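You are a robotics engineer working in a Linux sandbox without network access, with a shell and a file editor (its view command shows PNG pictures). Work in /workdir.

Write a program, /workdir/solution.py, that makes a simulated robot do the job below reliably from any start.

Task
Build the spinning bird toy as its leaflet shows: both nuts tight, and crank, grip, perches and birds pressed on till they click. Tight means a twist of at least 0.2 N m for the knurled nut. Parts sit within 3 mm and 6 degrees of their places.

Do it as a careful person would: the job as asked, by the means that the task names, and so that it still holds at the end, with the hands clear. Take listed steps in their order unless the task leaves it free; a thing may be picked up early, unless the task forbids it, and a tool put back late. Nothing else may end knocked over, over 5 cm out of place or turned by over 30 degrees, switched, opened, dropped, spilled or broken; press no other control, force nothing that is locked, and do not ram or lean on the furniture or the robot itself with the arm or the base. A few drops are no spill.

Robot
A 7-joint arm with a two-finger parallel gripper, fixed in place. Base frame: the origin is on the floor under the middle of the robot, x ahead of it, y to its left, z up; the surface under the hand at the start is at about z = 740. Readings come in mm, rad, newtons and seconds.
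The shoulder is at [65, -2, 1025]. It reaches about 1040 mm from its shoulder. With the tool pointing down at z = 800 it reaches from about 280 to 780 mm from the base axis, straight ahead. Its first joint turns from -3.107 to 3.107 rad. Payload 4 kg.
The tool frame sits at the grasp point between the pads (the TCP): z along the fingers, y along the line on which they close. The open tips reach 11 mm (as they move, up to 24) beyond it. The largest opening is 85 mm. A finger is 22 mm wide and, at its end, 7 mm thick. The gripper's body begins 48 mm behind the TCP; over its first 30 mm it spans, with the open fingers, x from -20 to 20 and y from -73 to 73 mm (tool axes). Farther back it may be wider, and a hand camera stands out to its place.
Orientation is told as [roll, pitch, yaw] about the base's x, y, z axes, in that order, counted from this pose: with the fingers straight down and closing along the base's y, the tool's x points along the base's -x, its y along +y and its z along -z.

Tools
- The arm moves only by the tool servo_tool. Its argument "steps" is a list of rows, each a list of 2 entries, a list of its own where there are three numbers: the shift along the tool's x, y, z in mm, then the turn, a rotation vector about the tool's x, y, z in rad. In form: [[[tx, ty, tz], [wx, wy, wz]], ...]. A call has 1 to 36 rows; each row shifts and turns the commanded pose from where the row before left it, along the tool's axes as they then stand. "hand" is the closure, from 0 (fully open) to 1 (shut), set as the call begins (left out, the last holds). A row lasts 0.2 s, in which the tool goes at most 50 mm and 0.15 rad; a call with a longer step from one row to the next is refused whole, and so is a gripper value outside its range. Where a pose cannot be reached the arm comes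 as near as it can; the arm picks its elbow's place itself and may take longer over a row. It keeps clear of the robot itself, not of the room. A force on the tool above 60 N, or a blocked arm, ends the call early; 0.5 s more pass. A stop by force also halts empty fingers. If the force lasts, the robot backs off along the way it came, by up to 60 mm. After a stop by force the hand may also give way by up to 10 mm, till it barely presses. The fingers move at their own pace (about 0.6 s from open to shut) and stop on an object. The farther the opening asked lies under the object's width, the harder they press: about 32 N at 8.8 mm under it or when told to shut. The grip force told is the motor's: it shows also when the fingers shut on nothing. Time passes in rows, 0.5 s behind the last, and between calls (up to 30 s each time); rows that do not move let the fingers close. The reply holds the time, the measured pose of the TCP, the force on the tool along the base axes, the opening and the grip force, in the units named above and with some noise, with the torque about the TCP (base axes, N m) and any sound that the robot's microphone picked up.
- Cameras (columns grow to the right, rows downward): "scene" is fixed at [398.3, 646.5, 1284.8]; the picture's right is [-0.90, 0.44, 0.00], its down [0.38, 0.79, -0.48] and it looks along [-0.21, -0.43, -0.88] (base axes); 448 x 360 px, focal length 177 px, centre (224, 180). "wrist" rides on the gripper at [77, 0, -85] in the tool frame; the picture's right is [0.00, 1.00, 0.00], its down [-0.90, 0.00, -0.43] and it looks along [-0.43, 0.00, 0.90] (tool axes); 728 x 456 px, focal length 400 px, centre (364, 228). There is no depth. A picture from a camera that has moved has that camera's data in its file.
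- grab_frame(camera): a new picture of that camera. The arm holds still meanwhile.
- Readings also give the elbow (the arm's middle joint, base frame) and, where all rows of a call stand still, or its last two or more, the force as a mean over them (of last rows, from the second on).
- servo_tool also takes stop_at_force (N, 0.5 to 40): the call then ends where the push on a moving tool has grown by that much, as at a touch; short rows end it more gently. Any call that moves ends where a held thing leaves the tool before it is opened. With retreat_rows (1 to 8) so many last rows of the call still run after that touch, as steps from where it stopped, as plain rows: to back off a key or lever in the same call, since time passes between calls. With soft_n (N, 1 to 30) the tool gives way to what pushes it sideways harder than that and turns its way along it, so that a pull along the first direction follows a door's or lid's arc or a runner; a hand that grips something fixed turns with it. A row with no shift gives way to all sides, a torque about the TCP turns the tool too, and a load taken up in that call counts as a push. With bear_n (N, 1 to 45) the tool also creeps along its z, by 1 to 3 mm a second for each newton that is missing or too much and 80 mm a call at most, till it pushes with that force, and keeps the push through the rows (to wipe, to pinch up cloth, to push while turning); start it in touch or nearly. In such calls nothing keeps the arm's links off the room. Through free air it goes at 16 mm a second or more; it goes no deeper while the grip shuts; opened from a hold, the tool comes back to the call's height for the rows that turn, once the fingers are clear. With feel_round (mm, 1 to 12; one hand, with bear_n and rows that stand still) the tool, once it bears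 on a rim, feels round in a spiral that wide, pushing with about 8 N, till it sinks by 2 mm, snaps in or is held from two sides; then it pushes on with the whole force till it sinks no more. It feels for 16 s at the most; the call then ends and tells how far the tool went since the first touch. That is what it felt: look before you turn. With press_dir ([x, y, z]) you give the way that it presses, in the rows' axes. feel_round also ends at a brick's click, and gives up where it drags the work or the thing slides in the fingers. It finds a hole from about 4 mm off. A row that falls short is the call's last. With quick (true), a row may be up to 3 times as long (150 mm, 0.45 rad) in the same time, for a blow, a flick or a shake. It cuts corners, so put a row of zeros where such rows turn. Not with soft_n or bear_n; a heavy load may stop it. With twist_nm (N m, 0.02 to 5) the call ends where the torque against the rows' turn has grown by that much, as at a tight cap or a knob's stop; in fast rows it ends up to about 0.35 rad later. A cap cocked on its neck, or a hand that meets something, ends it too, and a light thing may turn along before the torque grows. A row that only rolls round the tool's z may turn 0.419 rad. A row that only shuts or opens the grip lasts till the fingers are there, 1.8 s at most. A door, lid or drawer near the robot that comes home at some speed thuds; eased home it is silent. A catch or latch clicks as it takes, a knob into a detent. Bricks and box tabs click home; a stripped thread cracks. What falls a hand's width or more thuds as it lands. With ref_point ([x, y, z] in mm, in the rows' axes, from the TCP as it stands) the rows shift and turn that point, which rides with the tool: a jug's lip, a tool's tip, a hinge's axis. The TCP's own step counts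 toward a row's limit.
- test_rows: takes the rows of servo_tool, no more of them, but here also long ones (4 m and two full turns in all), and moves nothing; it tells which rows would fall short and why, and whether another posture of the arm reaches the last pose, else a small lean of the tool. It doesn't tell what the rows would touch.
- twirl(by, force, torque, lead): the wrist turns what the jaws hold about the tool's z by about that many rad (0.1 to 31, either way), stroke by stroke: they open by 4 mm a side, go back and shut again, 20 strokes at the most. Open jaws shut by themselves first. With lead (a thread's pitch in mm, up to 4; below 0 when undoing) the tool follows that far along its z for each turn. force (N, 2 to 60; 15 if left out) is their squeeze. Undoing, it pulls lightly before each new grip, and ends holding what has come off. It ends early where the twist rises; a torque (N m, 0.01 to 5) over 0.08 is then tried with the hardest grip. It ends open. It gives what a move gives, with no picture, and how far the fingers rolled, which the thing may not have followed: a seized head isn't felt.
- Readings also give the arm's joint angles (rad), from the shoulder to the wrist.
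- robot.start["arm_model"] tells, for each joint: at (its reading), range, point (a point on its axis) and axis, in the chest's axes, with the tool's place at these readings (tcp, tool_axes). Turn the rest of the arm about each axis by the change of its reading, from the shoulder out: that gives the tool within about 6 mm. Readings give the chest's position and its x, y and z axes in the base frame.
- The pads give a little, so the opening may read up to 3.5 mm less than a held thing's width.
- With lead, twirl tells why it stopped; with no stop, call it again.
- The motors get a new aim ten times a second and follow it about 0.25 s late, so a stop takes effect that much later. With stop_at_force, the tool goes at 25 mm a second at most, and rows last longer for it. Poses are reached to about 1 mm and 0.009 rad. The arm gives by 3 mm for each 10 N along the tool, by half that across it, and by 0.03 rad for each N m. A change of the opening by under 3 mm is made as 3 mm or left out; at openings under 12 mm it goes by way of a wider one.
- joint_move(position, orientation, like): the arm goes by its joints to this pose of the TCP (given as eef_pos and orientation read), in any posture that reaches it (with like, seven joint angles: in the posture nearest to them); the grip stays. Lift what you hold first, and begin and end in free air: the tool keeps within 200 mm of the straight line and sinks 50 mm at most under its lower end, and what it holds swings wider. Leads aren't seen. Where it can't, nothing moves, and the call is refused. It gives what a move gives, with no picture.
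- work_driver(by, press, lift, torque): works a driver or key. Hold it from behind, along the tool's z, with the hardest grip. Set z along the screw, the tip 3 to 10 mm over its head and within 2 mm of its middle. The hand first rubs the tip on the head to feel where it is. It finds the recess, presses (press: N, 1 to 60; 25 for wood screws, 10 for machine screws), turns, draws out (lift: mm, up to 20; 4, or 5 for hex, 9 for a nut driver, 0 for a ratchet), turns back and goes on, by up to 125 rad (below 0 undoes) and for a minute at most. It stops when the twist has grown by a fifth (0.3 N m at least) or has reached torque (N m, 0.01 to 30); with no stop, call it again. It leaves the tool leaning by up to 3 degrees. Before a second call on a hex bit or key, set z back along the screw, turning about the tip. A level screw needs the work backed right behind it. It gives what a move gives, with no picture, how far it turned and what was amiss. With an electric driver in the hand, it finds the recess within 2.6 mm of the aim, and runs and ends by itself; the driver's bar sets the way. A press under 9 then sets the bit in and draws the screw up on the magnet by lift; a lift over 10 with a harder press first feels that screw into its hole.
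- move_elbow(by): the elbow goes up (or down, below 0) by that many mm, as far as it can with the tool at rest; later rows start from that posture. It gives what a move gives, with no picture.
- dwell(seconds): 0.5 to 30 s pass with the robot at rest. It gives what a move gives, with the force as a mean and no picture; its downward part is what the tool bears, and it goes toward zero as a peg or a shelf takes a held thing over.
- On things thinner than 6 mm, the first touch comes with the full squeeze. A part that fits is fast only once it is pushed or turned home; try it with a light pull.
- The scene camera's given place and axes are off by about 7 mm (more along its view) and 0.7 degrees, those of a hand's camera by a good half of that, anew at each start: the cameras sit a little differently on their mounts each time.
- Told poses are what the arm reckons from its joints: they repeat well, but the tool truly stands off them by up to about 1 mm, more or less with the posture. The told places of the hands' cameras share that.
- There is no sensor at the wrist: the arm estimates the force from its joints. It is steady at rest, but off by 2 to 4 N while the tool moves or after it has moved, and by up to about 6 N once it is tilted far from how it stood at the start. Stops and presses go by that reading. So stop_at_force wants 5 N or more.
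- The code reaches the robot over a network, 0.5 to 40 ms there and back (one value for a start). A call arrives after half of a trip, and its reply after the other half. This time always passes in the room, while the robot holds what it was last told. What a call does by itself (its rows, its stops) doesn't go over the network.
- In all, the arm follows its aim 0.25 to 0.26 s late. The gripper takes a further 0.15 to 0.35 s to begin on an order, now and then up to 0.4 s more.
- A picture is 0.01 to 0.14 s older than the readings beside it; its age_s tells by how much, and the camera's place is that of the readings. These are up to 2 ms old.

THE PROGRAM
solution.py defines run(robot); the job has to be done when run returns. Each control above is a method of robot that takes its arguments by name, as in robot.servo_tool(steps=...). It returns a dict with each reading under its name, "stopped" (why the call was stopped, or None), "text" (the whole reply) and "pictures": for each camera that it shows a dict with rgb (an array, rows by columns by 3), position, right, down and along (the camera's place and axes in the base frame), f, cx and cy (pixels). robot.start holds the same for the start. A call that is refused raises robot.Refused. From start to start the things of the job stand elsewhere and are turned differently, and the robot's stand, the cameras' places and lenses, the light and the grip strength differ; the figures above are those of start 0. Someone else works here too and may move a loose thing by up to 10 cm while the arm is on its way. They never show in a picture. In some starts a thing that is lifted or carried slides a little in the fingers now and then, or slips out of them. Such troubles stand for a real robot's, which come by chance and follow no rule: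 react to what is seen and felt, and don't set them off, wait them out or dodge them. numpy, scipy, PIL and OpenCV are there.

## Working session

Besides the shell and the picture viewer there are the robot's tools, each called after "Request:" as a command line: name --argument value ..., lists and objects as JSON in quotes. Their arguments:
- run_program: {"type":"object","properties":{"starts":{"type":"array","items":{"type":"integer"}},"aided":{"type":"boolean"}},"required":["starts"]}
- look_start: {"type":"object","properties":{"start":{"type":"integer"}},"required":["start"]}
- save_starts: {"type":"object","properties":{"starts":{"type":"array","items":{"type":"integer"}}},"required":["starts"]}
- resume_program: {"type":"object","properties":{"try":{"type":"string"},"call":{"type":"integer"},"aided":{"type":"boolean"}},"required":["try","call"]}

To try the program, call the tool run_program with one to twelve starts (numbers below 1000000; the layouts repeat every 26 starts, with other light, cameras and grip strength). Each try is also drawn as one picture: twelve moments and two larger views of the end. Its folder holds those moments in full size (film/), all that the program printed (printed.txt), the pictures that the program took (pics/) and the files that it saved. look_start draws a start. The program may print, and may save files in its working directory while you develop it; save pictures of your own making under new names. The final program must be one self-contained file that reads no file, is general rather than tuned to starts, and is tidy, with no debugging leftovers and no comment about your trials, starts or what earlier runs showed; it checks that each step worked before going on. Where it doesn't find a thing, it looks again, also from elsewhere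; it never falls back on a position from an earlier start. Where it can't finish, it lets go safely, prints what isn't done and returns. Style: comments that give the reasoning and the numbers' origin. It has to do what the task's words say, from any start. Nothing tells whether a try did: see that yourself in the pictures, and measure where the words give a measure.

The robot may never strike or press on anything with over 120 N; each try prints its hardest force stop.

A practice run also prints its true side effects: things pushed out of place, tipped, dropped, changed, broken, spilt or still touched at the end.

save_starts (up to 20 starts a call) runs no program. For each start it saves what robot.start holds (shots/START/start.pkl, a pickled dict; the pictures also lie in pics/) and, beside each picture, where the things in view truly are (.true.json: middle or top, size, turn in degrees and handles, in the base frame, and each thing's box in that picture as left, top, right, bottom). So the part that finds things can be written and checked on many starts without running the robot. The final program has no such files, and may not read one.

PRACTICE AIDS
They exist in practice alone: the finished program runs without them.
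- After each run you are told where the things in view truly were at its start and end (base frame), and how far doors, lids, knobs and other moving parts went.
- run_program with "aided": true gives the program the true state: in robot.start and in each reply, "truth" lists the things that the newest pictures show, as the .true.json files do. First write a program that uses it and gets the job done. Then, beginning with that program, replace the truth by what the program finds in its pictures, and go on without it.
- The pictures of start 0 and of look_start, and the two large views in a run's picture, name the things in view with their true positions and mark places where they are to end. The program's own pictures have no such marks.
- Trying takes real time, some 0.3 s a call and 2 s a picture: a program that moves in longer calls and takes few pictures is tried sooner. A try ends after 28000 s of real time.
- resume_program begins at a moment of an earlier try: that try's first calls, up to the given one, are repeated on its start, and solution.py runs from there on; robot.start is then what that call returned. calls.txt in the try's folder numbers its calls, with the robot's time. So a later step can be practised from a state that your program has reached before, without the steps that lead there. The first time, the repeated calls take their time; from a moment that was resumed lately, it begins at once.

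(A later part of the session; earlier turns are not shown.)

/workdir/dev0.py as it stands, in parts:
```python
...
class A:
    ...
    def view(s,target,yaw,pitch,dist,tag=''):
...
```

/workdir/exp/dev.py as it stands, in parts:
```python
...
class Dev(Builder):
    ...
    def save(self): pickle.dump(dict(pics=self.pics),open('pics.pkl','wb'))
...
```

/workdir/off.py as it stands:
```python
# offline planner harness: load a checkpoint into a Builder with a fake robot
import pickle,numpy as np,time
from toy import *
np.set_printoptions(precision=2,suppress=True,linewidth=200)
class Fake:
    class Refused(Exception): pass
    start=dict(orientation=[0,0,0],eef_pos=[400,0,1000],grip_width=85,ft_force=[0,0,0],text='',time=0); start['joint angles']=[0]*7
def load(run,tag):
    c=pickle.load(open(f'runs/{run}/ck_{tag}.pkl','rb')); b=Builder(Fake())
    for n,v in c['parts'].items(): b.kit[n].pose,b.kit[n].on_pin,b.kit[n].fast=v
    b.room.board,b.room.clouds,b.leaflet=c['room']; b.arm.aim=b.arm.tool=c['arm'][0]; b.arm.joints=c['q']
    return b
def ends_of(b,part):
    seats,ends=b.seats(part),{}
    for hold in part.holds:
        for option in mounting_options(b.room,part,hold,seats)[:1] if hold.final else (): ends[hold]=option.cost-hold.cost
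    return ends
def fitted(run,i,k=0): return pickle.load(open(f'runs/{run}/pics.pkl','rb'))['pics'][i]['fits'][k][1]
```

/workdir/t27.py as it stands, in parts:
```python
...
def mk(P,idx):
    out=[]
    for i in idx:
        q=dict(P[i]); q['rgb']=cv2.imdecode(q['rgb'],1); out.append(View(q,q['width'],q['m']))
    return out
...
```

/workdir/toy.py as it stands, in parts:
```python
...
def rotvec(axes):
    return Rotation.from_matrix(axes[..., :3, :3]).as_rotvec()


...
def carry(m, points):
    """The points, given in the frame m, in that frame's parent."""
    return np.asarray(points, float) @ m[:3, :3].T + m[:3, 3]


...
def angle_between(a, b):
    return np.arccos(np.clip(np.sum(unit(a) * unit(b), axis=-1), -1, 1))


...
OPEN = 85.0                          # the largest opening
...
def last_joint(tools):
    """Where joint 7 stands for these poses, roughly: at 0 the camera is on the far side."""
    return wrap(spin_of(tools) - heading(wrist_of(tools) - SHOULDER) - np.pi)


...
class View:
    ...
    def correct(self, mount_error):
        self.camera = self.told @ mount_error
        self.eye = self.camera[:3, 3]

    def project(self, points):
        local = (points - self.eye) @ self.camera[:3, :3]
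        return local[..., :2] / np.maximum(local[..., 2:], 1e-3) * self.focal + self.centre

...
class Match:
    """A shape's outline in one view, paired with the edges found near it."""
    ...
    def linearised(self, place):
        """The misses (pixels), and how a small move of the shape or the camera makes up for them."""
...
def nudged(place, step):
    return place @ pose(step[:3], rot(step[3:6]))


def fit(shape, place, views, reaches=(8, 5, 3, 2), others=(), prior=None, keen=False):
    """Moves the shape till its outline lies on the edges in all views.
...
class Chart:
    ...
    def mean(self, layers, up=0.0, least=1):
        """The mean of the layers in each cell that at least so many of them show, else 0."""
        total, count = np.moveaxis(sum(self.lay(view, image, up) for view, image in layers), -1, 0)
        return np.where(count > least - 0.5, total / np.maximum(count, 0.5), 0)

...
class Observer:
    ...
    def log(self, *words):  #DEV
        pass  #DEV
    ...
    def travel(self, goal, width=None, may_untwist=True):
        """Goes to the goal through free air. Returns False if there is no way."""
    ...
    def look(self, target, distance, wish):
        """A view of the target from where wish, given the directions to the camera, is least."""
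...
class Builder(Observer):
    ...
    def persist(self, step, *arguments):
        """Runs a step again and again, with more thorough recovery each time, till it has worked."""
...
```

View /workdir/v/s.png

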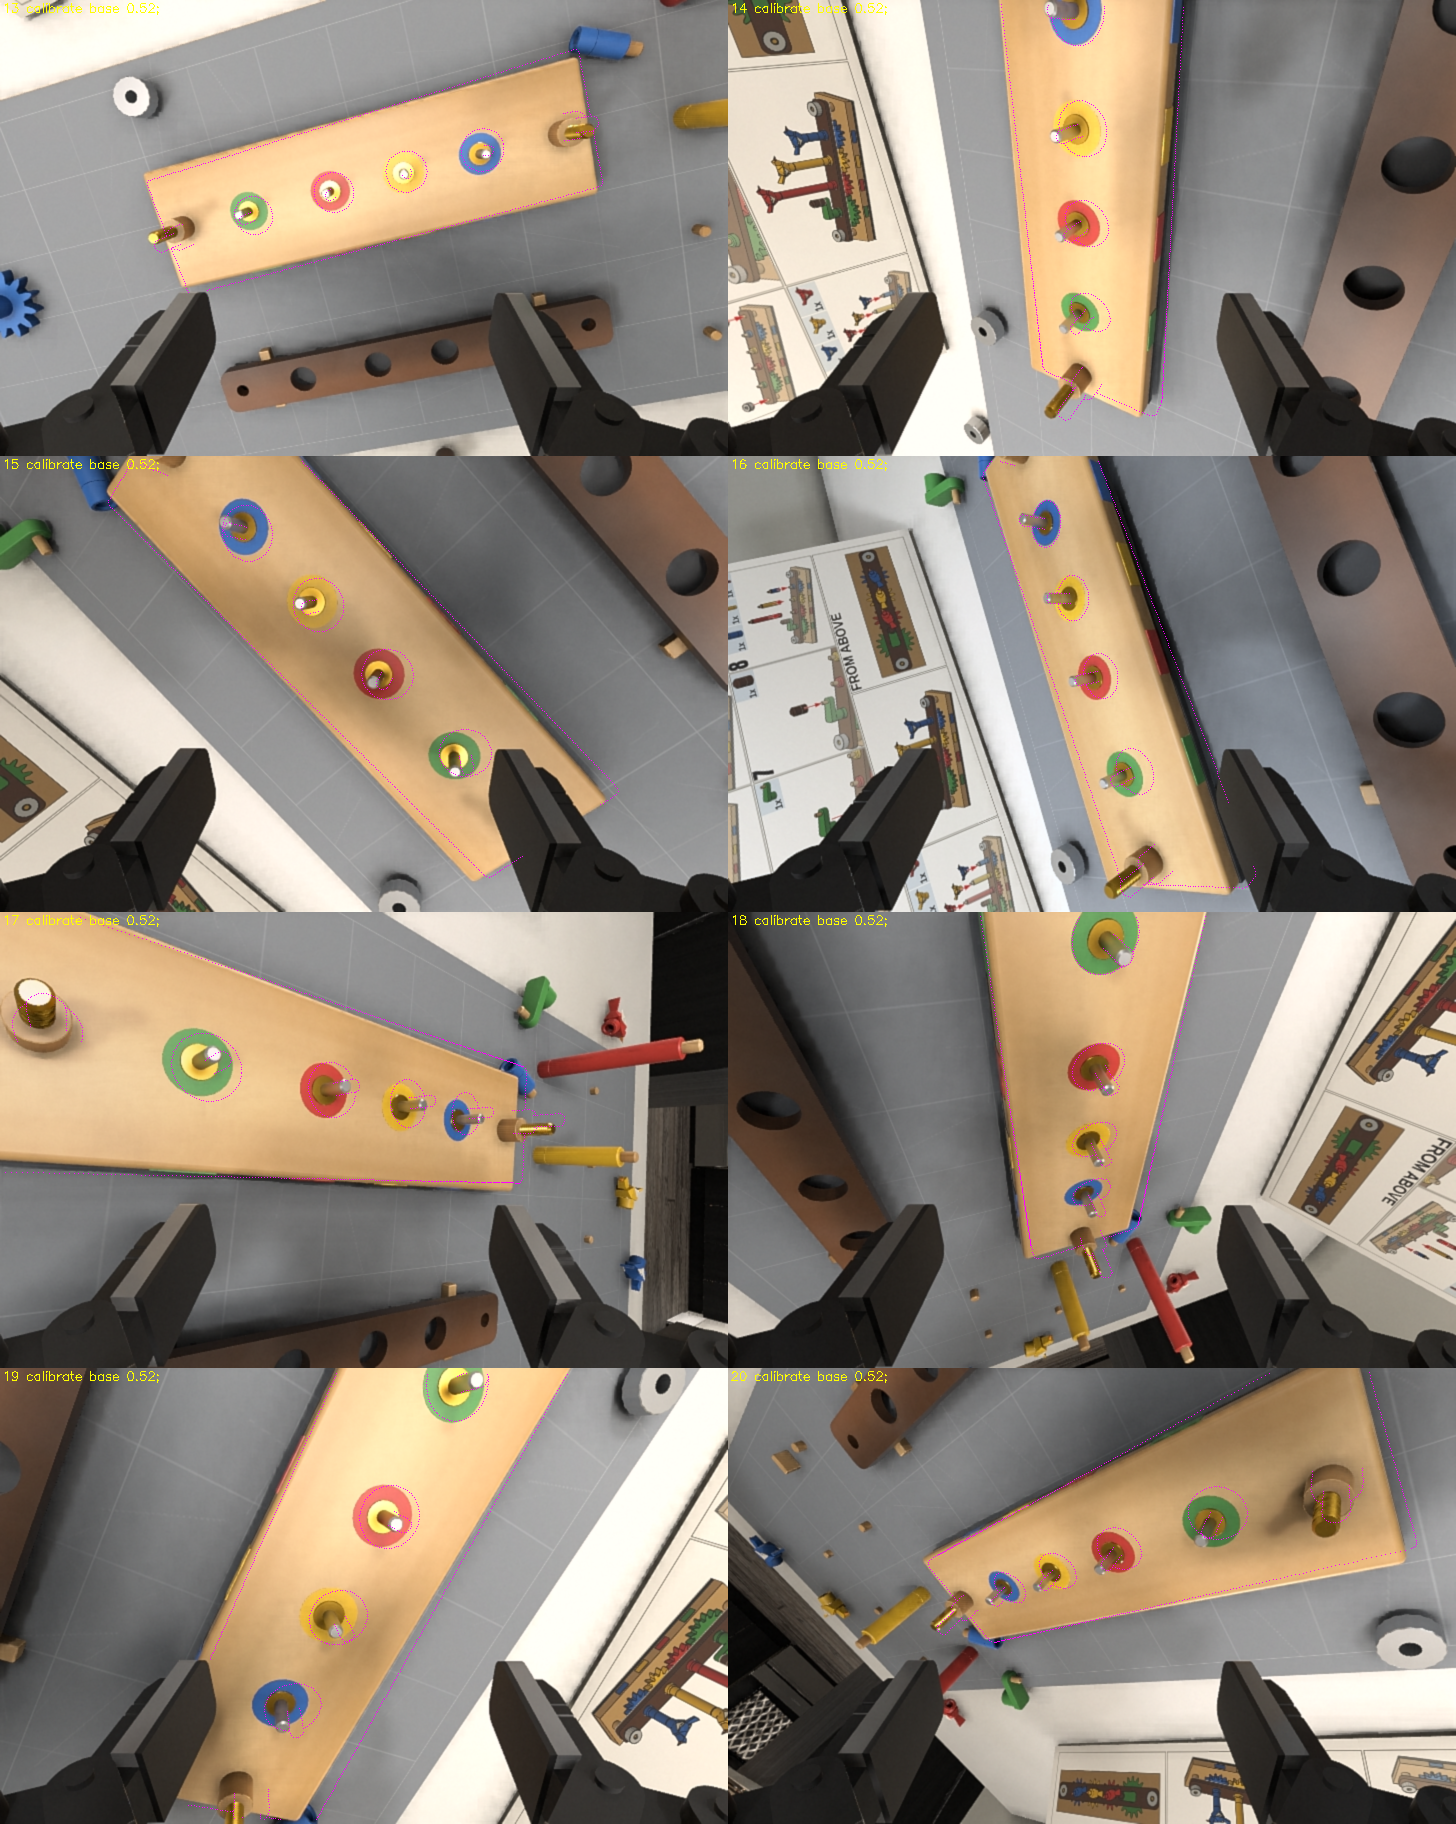

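```bash
cd /workdir && grep -h "calibrate" runs/019_*/log.txt runs/02[12]_*/log.txt | awk '{print $4}' | sort | tr '\n' ' '; echo; grep -E "measure|inspect|TROUBLE|feel|aim|target" runs/022_start191/log.txt | cut -c1-150; cat src/p9_build.py
```

```text
q0.52 q0.65 q0.70 q0.77 q0.77 q0.78 q0.79 q0.79 q0.80 q0.80 q0.80 q0.81 q0.81 q0.81 q0.82 q0.82 q0.82 q0.82 q0.83 q0.83 q0.83 q0.83 q0.83 q0.83 q0.83 q0.83 q0.84 q0.84 q0.85 q0.86 q0.86 q0.86 q0.88 q0.88 q0.89 q0.90 q0.91 
63 TROUBLE the views of the base do not agree None
160 measure green gear q0.69 at [134 517 769] d [-1.3  1.2  0.6] [ 0.1 -0.4  0.1] tilt 0.4 pics [42, 43] 
187 inspect green gear q0.49 at [482 392 792] d [ 0.8 -0.   0.7] [-0.1  0.1 22.3] tilt 0.4 pics [48, 49] 
193 measure red gear q0.86 at [315 398 768] d [-1.7 -0.2 -0.4] [0.1 0.  0.1] tilt 0.1 pics [50, 51] 
220 inspect red gear q0.45 at [521 351 792] d [ 0.2 -0.4  0.5] [-0.   0.   0.1] tilt 0.6 pics [56, 57] 
227 measure yellow gear q0.52 at [274 668 771] d [-0.1  0.3  2.6] [ -1.5   0.  120.1] tilt 1.2 pics [58, 59] 
237 measure yellow gear q0.48 at [275 668 770] d [0.1 0.4 1.8] [   1.    -0.8 -150.2] tilt 0.9 pics [58, 59, 60, 61] 
252 measure yellow gear q0.65 at [274 668 770] d [0.1 0.1 1.1] [ 0.2 -1.4 30.1] tilt 1.4 pics [65, 66] 
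278 inspect yellow gear q0.56 at [556 317 792] d [ 0.6 -0.3  0.3] [ 0.   0.1 -0.7] tilt 0.5 pics [71, 72] 
284 measure blue gear q0.76 at [308 529 769] d [-0.8 -0.5  0.5] [ 0.3  0.2 -0.1] tilt 0.4 pics [73, 74] 
310 inspect blue gear q0.48 at [590 282 792] d [ 0.3 -0.6  0. ] [ 0.1  0.1 -0.1] tilt 0.5 pics [79, 80] 
318 measure bridge q0.49 at [442 244 759] d [-3.8 -1.  -2.3] [-1.3  0.6  0.4] tilt 1.4 pics [81, 82, 83] 
326 measure bridge q0.40 at [444 245 762] d [-2.2  0.   0.6] [ 0.3 -0.5  0.2] tilt 0.6 pics [81, 82, 83, 84, 85] 
343 measure bridge q0.64 at [444 244 762] d [ 0.1 -1.   0.4] [-0.7  0.1  0.1] tilt 0.7 pics [89, 90, 91] 
371 inspect bridge q0.62 at [536 337 789] d [ 0.4  0.7 -0.3] [ 0.1 -0.  -0.4] tilt 0.7 pics [96, 97] 
386 measure first nut q0.59 at [427 645 749] d [-0.1 -1.5 -0.4] [-3.9  3.2 -8.3] tilt 1.6 pics [98, 99] 
397 measure first nut q0.60 at [427 646 750] d [ 0.3 -0.6  0.4] [-2.   1.3 -6.6] tilt 1.3 pics [98, 99, 100, 101] 
424 measure first nut q0.74 at [228 471 757] d [ 0.  -0.8 -1.3] [-0.4  0.5  3.8] tilt 0.3 pics [106, 107] 
633 inspect first nut q0.71 at [447 426 801] d [ 0.6 -0.2  1.2] [-0.   0.   3.8] tilt 0.6 pics [112, 113] 
639 measure second nut q0.82 at [505 499 759] d [-2.6 -4.5 -0.7] [-16.2   9.7  -0.8] tilt 0.7 pics [114, 115] 
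853 inspect second nut q0.55 at [625 247 801] d [ 0.1  0.1 -0.4] [-0.1 -0.   4. ] tilt 0.6 pics [120, 121] 
861 measure crank q0.82 at [743 290 759] d [-0.5 -0.9  0.7] [0.  0.5 0.1] tilt 89.7 pics [122, 123] 
914 measure base q0.62 at [536 337 776] d [-0.3 -0.1 -2.9] [-1.7  1.3  0. ] tilt 1.8 pics [128, 129, 130] 
927 feel pos [0.2 0.3 5.4] F [1.4 0.2 2.4] w 44.2 stopped in row 3: it sank and bears again, or is held from t ['the tool went since the first touch: 
936 inspect crank q0.50 at [490 401 815] d [-0.  -0.6  3.7] [ 0.1 -0.1 -1.8] tilt 1.6 pics [132, 133] 
942 measure grip q0.63 at [378 166 751] d [-3.5  0.5 23.1] [178.8  -1.7   0.9] tilt 178.7 pics [134, 135] 
975 measure grip q0.73 at [227 471 758] d [-0.5 -0.5 -1.1] [2.3 2.3 0.8] tilt 89.8 pics [140, 141] 
1006 measure base q0.57 at [536 337 776] d [ 0.1  0.1 -0.1] [-0.1  0.1 -0. ] tilt 1.8 pics [146, 147, 148] 
1012 measure base q0.42 at [536 338 778] d [0.8 0.6 2.1] [ 0.7 -0.6  0. ] tilt 0.9 pics [146, 147, 148, 149, 150] 
1030 measure base q0.56 at [536 338 776] d [-0.6  0.1 -3.5] [-1.5  2.2  0.1] tilt 1.9 pics [154, 155, 156] 
1038 measure base q0.58 at [537 337 778] d [ 0.7 -0.4 -1.4] [-0.3  1.1  0.1] tilt 0.4 pics [154, 155, 156, 157, 158] 
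1065 feel pos [0.6 4.2 3.4] F [1.7 0.3 0.1] w 16.0 stopped in row 3: it sank and bears again, or is held from t ['the tool went since the first touch:
1078 inspect grip q0.52 at [501 411 835] d [-0.6  0.4  3. ] [-0.  -0.1  1. ] tilt 0.4 pics [160, 161] 
1086 measure blue perch q0.83 at [687 252 759] d [ 1.  -0.   1.3] [4.6 0.8 0.7] tilt 89.6 pics [162, 163] 
1106 measure red perch q0.78 at [729 236 804] d [-0.7  0.7 -1.1] [ -0.   -0.7 -11.4] tilt 0.7 pics [164, 165] 
1150 measure blue perch q0.76 at [687 252 759] d [ 0.1 -0.1  0.9] [-0.5  0.1  0. ] tilt 89.6 pics [170, 171] 
1186 measure base q0.74 at [535 339 778] d [-1.6  1.8 -0. ] [-0.2  0.3  0.1] tilt 0.7 pics [176, 177, 178] 
1202 feel pos [-0.4 -0.9 -0.2] F [ 0.2 -1.6  2.3] w 14.4 stopped in row 3: it sank and bears again, or is held from t ['the tool went since the first 
1210 inspect blue perch q0.42 at [590 284 821] d [0.4 0.  2.3] [0.1 0.1 6.8] tilt 0.7 pics [180, 181] 
1216 measure yellow perch q0.50 at [677 181 790] d [-0.1  0.2  3. ] [  0.7  -1.1 -67.4] tilt 1.2 pics [182, 183] 
1223 measure yellow perch q0.46 at [678 181 789] d [-0.1 -0.   1.6] [ -0.1   0.  -72.8] tilt 0.1 pics [182, 183, 184, 185] 
1238 measure yellow perch q0.82 at [678 181 789] d [ 1.1 -2.2  1.8] [ 0.1 -0.7 -1.6] tilt 0.7 pics [189, 190] 
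1270 inspect yellow perch q0.81 at [556 318 838] d [ 0.6 -1.1  1.2] [0.4 0.1 3.7] tilt 0.6 pics [195, 196] 
1276 measure red perch q0.90 at [222 470 757] d [-4.9 -1.8 -2.8] [-4.7 17.1 -0. ] tilt 90.4 pics [197, 198] 
1309 inspect red perch q0.79 at [521 352 854] d [ 0.6 -1.3  0.5] [ 1.  -0.2 -3.8] tilt 0.5 pics [203, 204] 
1317 measure blue bird q0.71 at [745 -47 760] d [-2.   0.4  1.2] [-0.1 -0.9 -0.3] tilt 88.0 pics [205, 206] 
1348 inspect blue bird q0.52 at [590 284 845] d [ 0.5 -0.  -0. ] [ 0.  -0.   0.8] tilt 0.7 pics [211, 212] 
1355 measure yellow bird q0.61 at [785  37 761] d [-0.5  0.2 -3.9] [0.9 0.1 0.8] tilt 86.7 pics [213, 214] 
1388 measure yellow bird q0.68 at [227 472 759] d [ 0. -0. -1.] [-0.3 -0.1  0.1] tilt 86.7 pics [219, 220] 
1423 inspect yellow bird q0.40 at [555 318 881] d [ 0.6 -1.   1.2] [0.2 0.  1.7] tilt 0.6 pics [225, 226] 
1446 inspect yellow bird q0.57 at [556 318 881] d [ 1.9 -1.1  1.4] [ 0.2  0.1 -0.2] tilt 0.6 pics [227, 228] 
1454 measure red bird q0.76 at [904 188 751] d [ 1.6  2.4 -4.4] [ 0.  -0.3  0.3] tilt 86.8 pics [229, 230] 
1483 measure red bird q0.68 at [228 473 760] d [0.6 1.4 1. ] [ 0.6 -1.2 -1.1] tilt 88.4 pics [235, 236] 
1516 inspect red bird q0.49 at [520 352 917] d [ 1.2 -0.7  1.8] [0.1 0.2 2.9] tilt 0.8 pics [241, 242] 
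1539 inspect red bird q0.59 at [520 353 916] d [ 1.8 -0.3  1. ] [ 0.1  0.1 -2.4] tilt 0.7 pics [243, 244] 


# ----------------------------------------------------------------------------------------------
# The job
# ----------------------------------------------------------------------------------------------

ATTEMPTS = 10        # for each part
NUT_PITCH = 1.25     # the studs are M8
NUT_TORQUE = 0.3     # N m: the task asks for 0.2, and the wrist's estimate is not exact
GRIPPED_PUSH = 22.0  # N: beyond this a part slides between the pads
FULL_PUSH = 50.0     # N: push fits need up to 45, and the robot stops by itself at 60
PRESSED_ON = ("crank", "grip", "perch", "bird")


class Builder(Observer):
    opening = OPEN   # the opening that has room where the hand last went in
    last_fit = 1.0   # how well the held part fitted its last picture

    def up(self):
        return self.base.pose[:3, 2]

    def seats(self, part):
        """The poses in which the part may be mounted."""
        seat = pose(carry(part.parent.pose, part.seat), self.base.pose[:3, :3])
        if part.kind == "gear" and part.name != "green gear":
            # Where the gear before it shows a tooth, this one must show a gap.
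            before = self.kit[list(self.kit)[list(self.kit).index(part.name) - 1]]
            phase = heading((inv(self.base.pose) @ before.pose)[:3, 0]) * before.symmetry
            seat = seat @ turned(Z * (np.pi + (np.pi - phase) / part.symmetry))
        return seat @ spins(part.freedom)

    # -- taking and putting down

    def take(self, part, picks):
        """Takes the part by the first of the picks that there is a way to."""
        arm = self.arm
        for option in picks:
            part.tried.append(option.tool)
            if self.travel(option.tool @ pose(-Z * APPROACH), option.opening):
                break
        else:
            raise Trouble(f"there is no way to the {part.name}")
        self.opening, hold, view = option.opening, option.hold, self.snap()
        # Someone may have moved it meanwhile. If it is merely hard to see, later tries ask less.
        place, quality = fit(part.shape, option.place, [view], (6, 3, 2), self.others(part),
                             (option.place, option.place, [0.4] * 3 + [0.01] * 3))
        self.log("pregrasp", part, quality, place, [view])  #DEV
        if quality < 0.48 - 0.06 * len(part.tried):
            raise Trouble(f"the {part.name} is no longer where it was")
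        goal = place @ hold.tool
        arm.go([goal @ pose(-Z * 12)])
        if arm.feel_to(goal, 8) > 3:
            raise Trouble(f"something is in the way at the {part.name}")
        arm.follow([], width=0, rest=1, touch=True)
        self.log("closed", part, arm.width, apart(arm.tool, goal), arm.force)  #DEV
        if not -5 < arm.width - hold.width < 2.5:
            raise Trouble(f"the fingers missed the {part.name}")
        self.part, self.hold, self.held, self.last_fit = part, hold, inv(hold.tool), 1.0
        self.check_hold()
        arm.go([moved(arm.aim, Z * LIFT)], step=10, rest=1)
        self.check_hold()

    def has_dropped(self):
        return self.arm.width < 0.55 * self.hold.width

    def check_hold(self):
        """Sees how the part sits in the fingers. Returns the view and how well the part fits it."""
        part, view, others = self.part, self.snap(), self.others()
        if self.has_dropped():
            raise Trouble(f"the {part.name} has slipped out")
        expected = view.tool @ self.held
        pads = view.tool @ pose(Z * (tip_reach(self.arm.width) - 6))

        def best_of(starts, reaches, spread):
            return max((fit(part.shape, start, [view], reach, others, (start, pads, spread), keen=True)
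                        for start in starts for reach in reaches), key=lambda found: found[1])

        place, quality = best_of([expected], [(3, 2), (8, 5, 3, 2)], [0.6, 0.6, 0.6, 0.015, 0.04, 0.015])
        # If it fits clearly worse than before, it may have slid along the pads or swung between
        # them, or else have been squared up by them. Such a pose must then fit clearly better.
        down = -Z + pads[:3, 1] * pads[2, 1]
        slides = [(Y * turn, drop) for turn in rad([0, -7, 7, -15, 15, -25, 25]) for drop in (-5, 0, 4, 9)]
        turns = [(axis * turn, 0) for axis in (X, Y, Z) for turn in rad([-8, 8, -18, 18])]
        for moves, bar, loose in ((slides, 0.78 * self.last_fit, 0.02), (turns, GOOD_FIT, 0.1)):
            if quality < bar:
                starts = [moved(pads @ turned(turn) @ inv(pads) @ expected, down * drop) for turn, drop in moves]
                other = best_of(starts, [(11, 6, 3, 2)], [2, 1.2, 2, loose, 0.1, loose])
                self.log("slid", part, quality, other[1])  #DEV
                if other[1] > max(quality + 0.14, GOOD_FIT):
                    place, quality = other
        self.log("hold", part, quality, place, [view])  #DEV
        if quality > 0.35:
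            self.held, view.hand[part.shape] = inv(view.tool) @ place, place
            self.last_fit = max(quality, 0.65)
        return view, quality

    def present_hold(self):
        hold = copy.copy(self.hold)
        hold.tool = inv(self.held)
        return hold

    def back_off(self):
        self.arm.follow([], width=self.opening, rest=1, touch=True)
        self.arm.go([self.arm.aim @ pose(-Z * APPROACH)], step=15)

    def let_go(self, place):
        """Opens the fingers on a part that has been set down in that pose, and backs off."""
        self.put(self.part, place)
        self.part.tried, self.part = [], None
        self.back_off()

    def put_down(self, planned=()):
        """Puts the held part down in one of the planned ways, or else in any way."""
        arm = self.arm
        for option in itertools.chain(planned, parking_options(self.room, self.part, self.present_hold())):
            if self.travel(moved(option.place @ inv(self.held), Z * 20)):
                break
        else:
            raise Trouble(f"there is no way to put the {self.part.name} down")
        self.check_hold()
        goal = option.place @ inv(self.held)
        arm.go([moved(goal, Z * 7)])
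        arm.feel_to(moved(goal, -Z * 0.5), 6)
        self.opening = option.opening
        self.let_go(arm.tool @ self.held)

    def move_part(self, part, ends):
        """Lays the part down in a free place, if it can be so that one of the holds can be had there."""
        room, usual = self.room, (part.holds, part.same_poses())
        plan = staging_plan(room, part, *usual, ends)
        if plan is None:
            makeshift = makeshift_holds(room, part), part.pose[None]
            plan = staging_plan(room, part, *makeshift, ends)
            self.log("awkward", part, len(makeshift[0]), plan is not None)  #DEV
        if plan:
            self.take(part, [plan[0]])
            self.put_down([plan[1]])
            return True
        for holds, places in (usual, makeshift):
            picks = direct_picks(room, part, places, dict.fromkeys(holds, 0))
            if picks:
                self.take(part, picks)
                self.put_down()
                return True
        return False

    def set_aside(self, part):
        self.log("aside", part)  #DEV
        self.locate(part)
        return self.move_part(part, {hold: 0 for hold in part.holds if hold.final})

    def neighbours(self, point, without):
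        """The loose parts that are most in the way there: tall ones count as nearer."""
        def nearness(part):
            cloud = self.room.clouds[part.name]
            return np.min(length((cloud - point)[:, :2]) - 0.8 * (cloud[:, 2] - TABLE_Z))
        parts = [part for part in self.loose_parts(without) if part.pose is not None and nearness(part) < 70]
        return sorted(parts, key=nearness)[:3]

    def make_room(self, point, without):
        if not any(self.set_aside(part) for part in self.neighbours(point, without)):
            raise Trouble(f"there is no room to work with the {without.name}")

    def set_free(self, part):
        """Sets aside a neighbour that alone bars all usual holds on the part. Returns whether it has."""
        def can_take(*without):
            return best_options(self.room, options(self.room, part.holds, part.same_poses()),
                                self.room.obstacles([part.name, *without]), PICK_MARGINS, LIFT, 1)
        return not can_take() and any(can_take(other.name) and self.set_aside(other)
                                      for other in self.neighbours(part.middle(), part))

    def fetch(self, part):
        """Gets the part into a hold in which it can be mounted, laying it down anew if need be."""
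        for _ in range(6):
            self.untwist()
            self.locate(part)
            seats, ends = self.seats(part), {}
            for hold in part.holds:
                for option in mounting_options(self.room, part, hold, seats)[:1] if hold.final else ():
                    ends[hold] = option.cost - hold.cost
            picks = direct_picks(self.room, part, part.same_poses(), ends)
            self.log("plan", part, len(ends), [(o.cost, o.opening, o.tool[:3, 2]) for o in picks])  #DEV
            if picks:
                return self.take(part, picks)
            if not ends:
                self.make_room(seats[0][:3, 3], part)
            elif not (self.set_free(part) or self.move_part(part, ends)):
                self.make_room(part.middle(), part)
        raise Trouble(f"the {part.name} will not lie so that it can be mounted")

    def place_base(self):
        """Moves the base if it is too far out to turn the nuts, or leaves no room to take the bridge."""
        base, bridge = self.base, self.kit["bridge"]
        # Beside the bridge's half width of 17 mm, a finger needs 16.
        hems_in = bridge.pose is not None and length(self.room.clouds["base"] - bridge.middle()).min() < 33
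        if stud_strain(base.pose) < 0.72 and not hems_in:
            return
        self.locate(base)
        places = base_places(self.room, base)
        if not len(places):
            self.make_room(self.room.board[:3, 3], base)
            raise Trouble("there was no room for the base")
        self.take(base, direct_picks(self.room, base, base.same_poses(), dict.fromkeys(base.holds, 0)))
        points = self.room.obstacles([base.name])
        self.put_down(option for place in places for option in best_options(
            self.room, options(self.room, [self.present_hold()], place[None]), points, RELEASE_MARGINS, 20))
        self.locate(base)

    # -- mounting

    def line_up(self, part):
        """Brings the held part just above its pin and checks both. Returns the seat to aim for."""
        doubted = False
        for _ in range(5):
            found = mounting_options(self.room, part, self.present_hold(), self.seats(part))
            # Once near, it keeps to the seat that it is over.
            found.sort(key=lambda option: not self.is_near(option.tool))
            option = next((option for option in found
                           if self.travel(moved(option.tool, self.up() * (part.entry + HOVER)))), None)
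            if option is None:
                raise Trouble(f"there is no way to the {part.name}'s place")
            view, quality = self.check_hold()
            if quality < 0.35:
                raise Trouble(f"the {part.name} cannot be made out in the fingers")
            shift = self.pin_shift(part, view)
            if shift is None and not doubted:
                doubted = True
                self.locate(self.base)
                continue
            distance, angle = apart(option.tool @ self.held, option.place)
            if distance < 2.5 and angle < rad(4):
                self.opening = option.opening
                return option.place if shift is None else moved(option.place, shift)
        raise Trouble(f"the {part.name} does not keep still in the fingers")

    def pin_shift(self, part, view):
        """How far the part's pin stands from where it was thought to be; None if that is not seen."""
        for carrier in dict.fromkeys([part.parent, self.base]):
            tilt = 0.008 if carrier.kind == "perch" else 0.002    # a gear has some play on its pin
            spin = 0.002 if carrier is self.base else 0.02
            place, quality = fit(carrier.shape, carrier.pose, [view], (6, 3, 2), self.others(carrier),
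                                 (carrier.pose, carrier.pose, [0.3, 0.3, 0.1, tilt, tilt, spin]))
            self.log("parent", carrier, quality, place, [view])  #DEV
            if quality > 0.45:
                pin = carry(part.parent.pose, part.seat)
                return carry(place @ inv(carrier.pose), pin) - pin
        return None

    def is_near(self, tool):
        distance, angle = apart(tool, self.arm.tool)
        return distance < 60 and angle < 0.35

    def height(self, seat):
        """How far the held part is above its seat, going by the arm."""
        return (inv(seat) @ self.arm.tool @ self.held)[2, 3]

    def slide_on(self, part):
        """Lowers the held part onto its pin as far as it goes lightly. Returns its seat."""
        arm = self.arm
        for attempt in range(3):
            seat, up = self.line_up(part), self.up()
            tool = seat @ inv(self.held)
            # Gears and bridge go right down; the others are on once their hole has taken the pin.
            on = 2.5 if part.kind in ("gear", "bridge") else part.entry - 3
            arm.go([moved(tool, up * (part.entry + 2))], rest=1)
            arm.feel_to(moved(tool, -up * 1.2), 7)
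            self.state("down", tool)  #DEV
            if self.height(seat) > max(on, 10 * (part.kind == "gear")):    # it bears on the pin's top
                arm.follow([], rest=3, bear_n=8, feel_round=4, press_dir=(-up @ arm.aim[:3, :3]).tolist())
                self.state("feel", tool)  #DEV
            if part.kind == "gear" and on < self.height(seat) < 10:
                self.mesh(part, seat, on)
            off = (inv(seat) @ arm.tool @ self.held)[:3, 3]
            # Lower than the pin's top, but far to the side, it has slipped down beside the pin.
            if off[2] < on and length(off[:2]) < 5:
                return seat
            lifted = moved(arm.tool, up * (part.entry + HOVER - self.height(seat)))
            arm.go([lifted], step=5, rest=1)
        raise Trouble(f"the {part.name} will not go onto its pin")

    def mesh(self, gear, seat, on):
        """Turns a gear that rests on its neighbour's teeth a little either way, till it drops in."""
        arm, up = self.arm, self.up()
        start, height = arm.tool @ self.held, self.height(seat)
        for share in (0.2, -0.2, 0.4, -0.4):
            tool = start @ turned(Z * TURN / gear.symmetry * share) @ inv(self.held)
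            arm.follow([moved(tool, up * 2)], step=3, turn_step=0.06, touch=True)
            arm.feel_to(moved(tool, -up * (height + 1.2)), 7)
            self.state("mesh", tool)  #DEV
            if self.height(seat) < on:
                return

    def press(self, most, travel):
        """Pushes down along the pins till a click, that force or that travel; then eases off.

        The arm gives about 1 mm for each newton, partly sideways, which is steered against.
        """
        arm, up = self.arm, self.up()
        clicks, start, force = arm.clicks, arm.tool, arm.force @ up
        for _ in range(24):
            gone = arm.tool[:3, 3] - start[:3, 3]
            if arm.clicks > clicks or arm.force @ up - min(force, 0) > most or -gone @ up > travel:
                break
            if not arm.follow([moved(arm.aim, -up * 2.5 - 0.6 * (gone - up * (gone @ up)))], step=1.5, touch=True):
                break
            self.state("press", start)  #DEV
        arm.follow([pose(start[:3, 3] + up * ((arm.tool[:3, 3] - start[:3, 3]) @ up), start[:3, :3])],
                   step=8, touch=True)

    def reach_in(self, part, holds, margins):
        """Brings the empty hand in line with one of these holds on a mounted part. Returns its pose."""
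        places = part.same_poses()
        for option in best_options(self.room, options(self.room, holds, places),
                                   self.room.obstacles([part.name]), margins, 0, 5):
            if self.travel(option.tool @ pose(-Z * APPROACH), option.opening):
                self.opening = option.opening
                self.arm.go([option.tool @ pose(-Z * 12)], rest=1)
                return option.tool
        raise Trouble(f"there is no way to the {part.name}")

    def press_home(self, part):
        """Presses on the part's top with the shut fingertips, which can push harder than a grip."""
        arm, clicks = self.arm, self.arm.clicks
        tool = self.reach_in(part, part.presses, [0.1])
        arm.feel_to(moved(tool, -self.up() * 3), 7)
        self.state("top", tool)  #DEV
        if arm.clicks == clicks:
            self.press(FULL_PUSH, 10)
        part.fast = arm.clicks > clicks
        arm.go([arm.aim @ pose(-Z * APPROACH)], step=15)

    def clear_sweep(self, nut):
        """Sets aside what the hand would hit as it spins the nut."""
        tools = self.seats(nut) @ nut.holds[0].tool
        for part in self.loose_parts(nut):
            if part.pose is not None and min(self.room.clearance(tool, 42, self.room.clouds[part.name])[0]
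                                             for tool in tools) < 6:
                if not self.set_aside(part):
                    raise Trouble(f"the {part.name} is in the way of the nuts")

    def tighten(self, nut):
        """Spins the nut, which the fingers are round, down its stud till the torque is reached."""
        arm, up = self.arm, self.up()
        lowest = carry(nut.pose, nut.holds[0].tool[:3, 3]) + up
        height = (arm.tool[:3, 3] - lowest) @ up
        for _ in range(6):    # it takes 6 or 7 turns, and a call makes about 2.5
            stopped = arm.call("twirl", by=31, lead=NUT_PITCH, torque=NUT_TORQUE, force=15)["stopped"]
            self.state("twirl", nut.pose @ nut.holds[0].tool)  #DEV
            if stopped and "torque asked" in stopped:
                nut.fast = True
                break
            height = max(height - 2.5 * NUT_PITCH, 0)    # the hand does not always follow the nut down
            arm.follow([pose(lowest + up * height, arm.aim[:3, :3])], step=5, rest=1)
        self.back_off()

    def undo(self, nut):
        """Takes off a nut that has jammed above its seat."""
        self.arm.feel_to(self.reach_in(nut, nut.holds[:1], RELEASE_MARGINS), 8)
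        for _ in range(4):
            if self.arm.call("twirl", by=-31, lead=-NUT_PITCH, force=15)["stopped"]:
                break
        self.back_off()

    def mount(self, part):
        """Does whatever is still to do for this part, and checks that it sits right."""
        arm = self.arm
        if not part.on_pin:
            if self.part is not part:
                if part.kind == "nut":
                    self.clear_sweep(part)
                self.fetch(part)
            clicks = arm.clicks
            seat = self.slide_on(part)
            if part.kind == "nut":
                if self.height(seat) < 3:    # the right way up, it meets the thread 7 mm above its seat
                    raise Trouble(f"the {part.name} has found no thread")
                self.put(part, seat)
                self.part, part.on_pin = None, True
                self.tighten(part)
            else:
                if part.kind in PRESSED_ON and arm.clicks == clicks:
                    self.press(GRIPPED_PUSH, self.height(seat) + 2.5)
                part.on_pin = True
                try:
                    self.let_go(seat)
                finally:
                    part.fast = arm.clicks > clicks
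        elif part.kind == "nut" and not part.fast:
            arm.feel_to(self.reach_in(part, part.holds[:1], RELEASE_MARGINS), 8)
            self.tighten(part)
        for last in (False, True):
            height = self.inspect(part, part.pose)
            if part.fast and part.kind in PRESSED_ON:    # the click is the surest sign
                return
            if height is None or height > part.entry - 2.5:
                part.on_pin = part.fast = False
                raise Trouble(f"the {part.name} is not on its pin")
            if part.kind not in PRESSED_ON or last:
                break
            self.press_home(part)
        if part.kind == "nut" and not part.fast:
            raise Trouble(f"the {part.name} is not tight yet")
        if height > (0.7 if part.kind in PRESSED_ON else 2.0):
            if part.kind == "nut":
                self.undo(part)
            self.put(part, moved(part.pose, self.up() * height))
            part.on_pin = part.fast = False
            raise Trouble(f"the {part.name} sits {height:.1f} mm too high")

    # -- when things go wrong

    def recover(self, keep):
        """Gets the hand clear. With keep, a part that is still held stays in it for another try."""
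        arm = self.arm
        if self.part and self.has_dropped():
            self.put(self.part, arm.tool @ self.held)
            self.part.tried, self.part = [], None
        if self.part is None:
            arm.follow([], width=self.opening, rest=1, touch=True)
            arm.follow([arm.aim @ pose(-Z * APPROACH)], step=15)
            return
        arm.follow([moved(arm.aim, Z * LIFT)], step=10)
        if not keep:
            self.check_hold()
            self.put_down()

    def look_again(self):
        """Finds the toy and all loose parts anew."""
        self.locate(self.base)
        views = self.scan()
        for part in self.loose_parts():
            self.forget(part)
        self.find_parts(self.loose_parts(), views, self.board_chart(4.0))

    def persist(self, step, *arguments):
        """Runs a step again and again, with more thorough recovery each time, till it has worked."""
        for attempt in range(ATTEMPTS):
            try:
                if attempt:
                    self.recover(keep=attempt == 1 and self.part in arguments and self.hold.final)
                if attempt in (3, 5, 8) and self.leaflet is not None:
                    self.look_again()
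                return step(*arguments)
            except (Trouble, self.robot.Refused) as trouble:
                self.log("TROUBLE", str(trouble), self.arm.reply["stopped"])  #DEV
                last = trouble
        raise Trouble(str(last))

    def build(self):
        self.persist(self.survey)
        self.persist(self.place_base)
        for part in list(self.kit.values())[1:]:
            self.checkpoint(part.name)  #DEV
            self.persist(self.mount, part)

    def lower_here(self):
        """The last resort for a part that cannot be put down in a planned way."""
        arm = self.arm
        arm.feel_to(moved(arm.aim, Z * (TABLE_Z - arm.aim[2, 3])), 6)
        self.opening = min(arm.width + 10, OPEN)
        self.let_go(arm.tool @ self.held)

    def withdraw(self):
        """Puts down whatever is held, and lifts the hand well clear of everything."""
        for step in (lambda: self.part and self.recover(keep=False),
                     lambda: self.part and self.lower_here(),
                     lambda: self.travel(within_span(moved(self.arm.aim, Z * max(
                         TABLE_Z + 300 - self.arm.aim[2, 3], 0))))):
            try:
                step()
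            except (Trouble, self.robot.Refused) as trouble:
                print(f"While getting clear: {trouble}.")
```

```bash
cd /workdir && cat > t40.py <<'EOF'
# calibrate from the loose parts' close views instead of the base
from off import *
from t27 import mk
import sys,re
from scipy.optimize import least_squares
run=sys.argv[1]; P=pickle.load(open(f'runs/{run}/pics.pkl','rb'))['pics']; b=load(run,'green_gear')
G=[]
for l in open(f'runs/{run}/log.txt'):
    m=re.match(r'(\d+) measure (\w+ gear|bridge|crank|\w+ perch) q(\S+) .*pics \[(.*?)\]',l)
    if not m: continue
    idx=list(map(int,m[4].split(','))); part=b.kit[m[2]]; V=mk(P,idx); pl=[p for n,p in P[idx[-1]]['fits'] if n==part.name][0]; M=[]
    for x in V:
        p2,q=fit(part.shape,pl,[x],(8,5,3,2),prior=(pl,pl,[2,2,2,.02,.02,.03])); a=Match(part.shape,p2,x,2); a.sure=a.sure*(np.abs(a.linearised(p2)[0])<1.2); a.own=(a.linearised(p2)[0]*a.sure).std(); M.append(a)
    G.append((part.name,idx,pl,M,float(m[3])))
S=np.array([1,1,1,.01,.01,.01]); m0=P[-1]['m']
def res(x,per=False,free=1):
    r=[]; m=nudged(m0,x[:6]*S*free)
    for k,(n,idx,pl,M,q) in enumerate(G):
        p=nudged(pl,x[6+6*k:12+6*k]*S); rr=[]
        for a in M:
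            a.view.correct(m); rr.append(np.sum((a.found-a.view.project(carry(p,a.points)))*a.normals,1)*a.sure)
        r.append(np.concatenate(rr))
    return r if per else np.concatenate(r+[x*.3])
for free in (0,1):
    s=least_squares(lambda x:res(x,False,free),np.zeros(6+6*len(G))); m=nudged(m0,s.x[:6]*S*free)
    print('mount',m[:3,3],np.degrees(rotvec(m)))
    for (n,idx,pl,M,q),r in zip(G,res(s.x,True,free)): print('  ',n,idx,q,'own',np.mean([a.own for a in M]).round(2),'rms',r.std().round(2))
EOF
python3 t40.py 022_start191; python3 t40.py 022_start177 | head -16
```

```text
mount [ 4.51  0.82 -0.57] [ 0.1  -0.37 -0.73]
   green gear [42, 43] 0.69 own 0.33 rms 0.72
   red gear [50, 51] 0.86 own 0.3 rms 0.41
   yellow gear [58, 59] 0.52 own 0.34 rms 1.08
   yellow gear [58, 59, 60, 61] 0.48 own 0.32 rms 1.3
   yellow gear [65, 66] 0.65 own 0.36 rms 0.77
   blue gear [73, 74] 0.76 own 0.29 rms 0.55
   bridge [81, 82, 83] 0.49 own 0.2 rms 1.2
   bridge [81, 82, 83, 84, 85] 0.4 own 0.22 rms 1.6
   bridge [89, 90, 91] 0.64 own 0.19 rms 0.62
   crank [122, 123] 0.82 own 0.38 rms 0.46
   blue perch [162, 163] 0.83 own 0.38 rms 0.46
   red perch [164, 165] 0.78 own 0.24 rms 1.22
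   blue perch [170, 171] 0.76 own 0.36 rms 0.56
   yellow perch [182, 183] 0.5 own 0.27 rms 1.27
   yellow perch [182, 183, 184, 185] 0.46 own 0.29 rms 1.68
   yellow perch [189, 190] 0.82 own 0.27 rms 0.48
   red perch [197, 198] 0.9 own 0.23 rms 0.35
mount [ 3.61  0.39 -0.4 ] [ 0.19 -0.33 -0.2 ]
   green gear [42, 43] 0.69 own 0.33 rms 0.42
   red gear [50, 51] 0.86 own 0.3 rms 0.33
   yellow gear [58, 59] 0.52 own 0.34 rms 0.8
   yellow gear [58, 59, 60, 61] 0.48 own 0.32 rms 1.34
   yellow gear [65, 66] 0.65 own 0.36 rms 0.45
   blue gear [73, 74] 0.76 own 0.29 rms 0.35
   bridge [81, 82, 83] 0.49 own 0.2 rms 1.21
   bridge [81, 82, 83, 84, 85] 0.4 own 0.22 rms 1.34
   bridge [89, 90, 91] 0.64 own 0.19 rms 0.63
   crank [122, 123] 0.82 own 0.38 rms 0.39
   blue perch [162, 163] 0.83 own 0.38 rms 0.41
   red perch [164, 165] 0.78 own 0.24 rms 1.02
   blue perch [170, 171] 0.76 own 0.36 rms 0.41
   yellow perch [182, 183] 0.5 own 0.27 rms 0.78
   yellow perch [182, 183, 184, 185] 0.46 own 0.29 rms 0.97
   yellow perch [189, 190] 0.82 own 0.27 rms 0.66
   red perch [197, 198] 0.9 own 0.23 rms 0.21
mount [-3.13  0.52  0.9 ] [ 0.33 -0.05  0.23]
   green gear [21, 22] 0.86 own 0.34 rms 0.39
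   red gear [29, 30] 0.9 own 0.3 rms 0.31
   yellow gear [37, 38] 0.79 own 0.42 rms 0.47
   blue gear [45, 46] 0.91 own 0.26 rms 0.26
   bridge [53, 54, 55] 0.83 own 0.2 rms 0.28
   crank [84, 85] 0.85 own 0.41 rms 0.45
   blue perch [106, 107] 0.88 own 0.28 rms 0.35
   yellow perch [114, 115] 0.82 own 0.26 rms 0.3
   red perch [122, 123] 0.89 own 0.25 rms 0.32
mount [-3.14  0.16  0.8 ] [ 0.22 -0.05  0.36]
   green gear [21, 22] 0.86 own 0.34 rms 0.4
   red gear [29, 30] 0.9 own 0.3 rms 0.32
   yellow gear [37, 38] 0.79 own 0.42 rms 0.47
   blue gear [45, 46] 0.91 own 0.26 rms 0.26
   bridge [53, 54, 55] 0.83 own 0.2 rms 0.28
```

```bash
cd /workdir && cat exp/e2.py build.py && cat > exp/e9.py <<'EOF'
class K(Dev):
    def snap(self):
        v=super().snap(); self.pics[-1].update(q=np.array(self.frame['joint angles']) if 'joint angles' in self.frame else self.arm.joints,t=self.frame.get('time'),keys=list(self.frame),base=self.base.pose); return v
def run(robot):
    b=K(robot); b.persist(b.survey); place=b.base.pose; n=len(b.pics); tools=[]
    for joint, slant, distance in ((0, 0.1, 260), (-1.4, 0.7, 200), (-2.4, 0.3, 200),(-2.4, 0.8, 230), (0, 0.8, 200), (1.4, 0.7, 200),(2.4, 0.3, 170), (2.4, 0.8, 230),(0.7,0.4,200),(-0.7,0.4,200)):
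        v=b.look(place[:3, 3], distance, lambda backs, tools: 4 * np.abs(angle_between(backs, Z) - slant) + 3 * np.abs(last_joint(tools) - joint))
        if v is None: continue
        b.pics[-1]['tag']='a'; tools.append(b.arm.aim.copy()); robot.dwell(seconds=1.5); b.snap(); b.pics[-1]['tag']='wait'
    for t in tools[::-1][1:]:
        if b.travel(t,OPEN): b.snap(); b.pics[-1]['tag']='back'
    b.save(); pickle.dump({k:v for k,v in robot.start.items() if k!='pictures'},open('start.pkl','wb'))
EOF
python3 build.py exp/dev.py exp/e9.py
```

```text
def run(robot): dev_run(robot)
import glob,sys
code=''.join(open(f).read() for f in sorted(glob.glob('/workdir/src/p*.py')))
open('/workdir/toy.py','w').write(code)
if len(sys.argv)==1: code=''.join(l for l in code.splitlines(True) if not l.rstrip().endswith('#DEV'))
for f in sys.argv[1:]: code+='\n\n'+open(f).read()
open('/workdir/solution.py','w').write(code)
```

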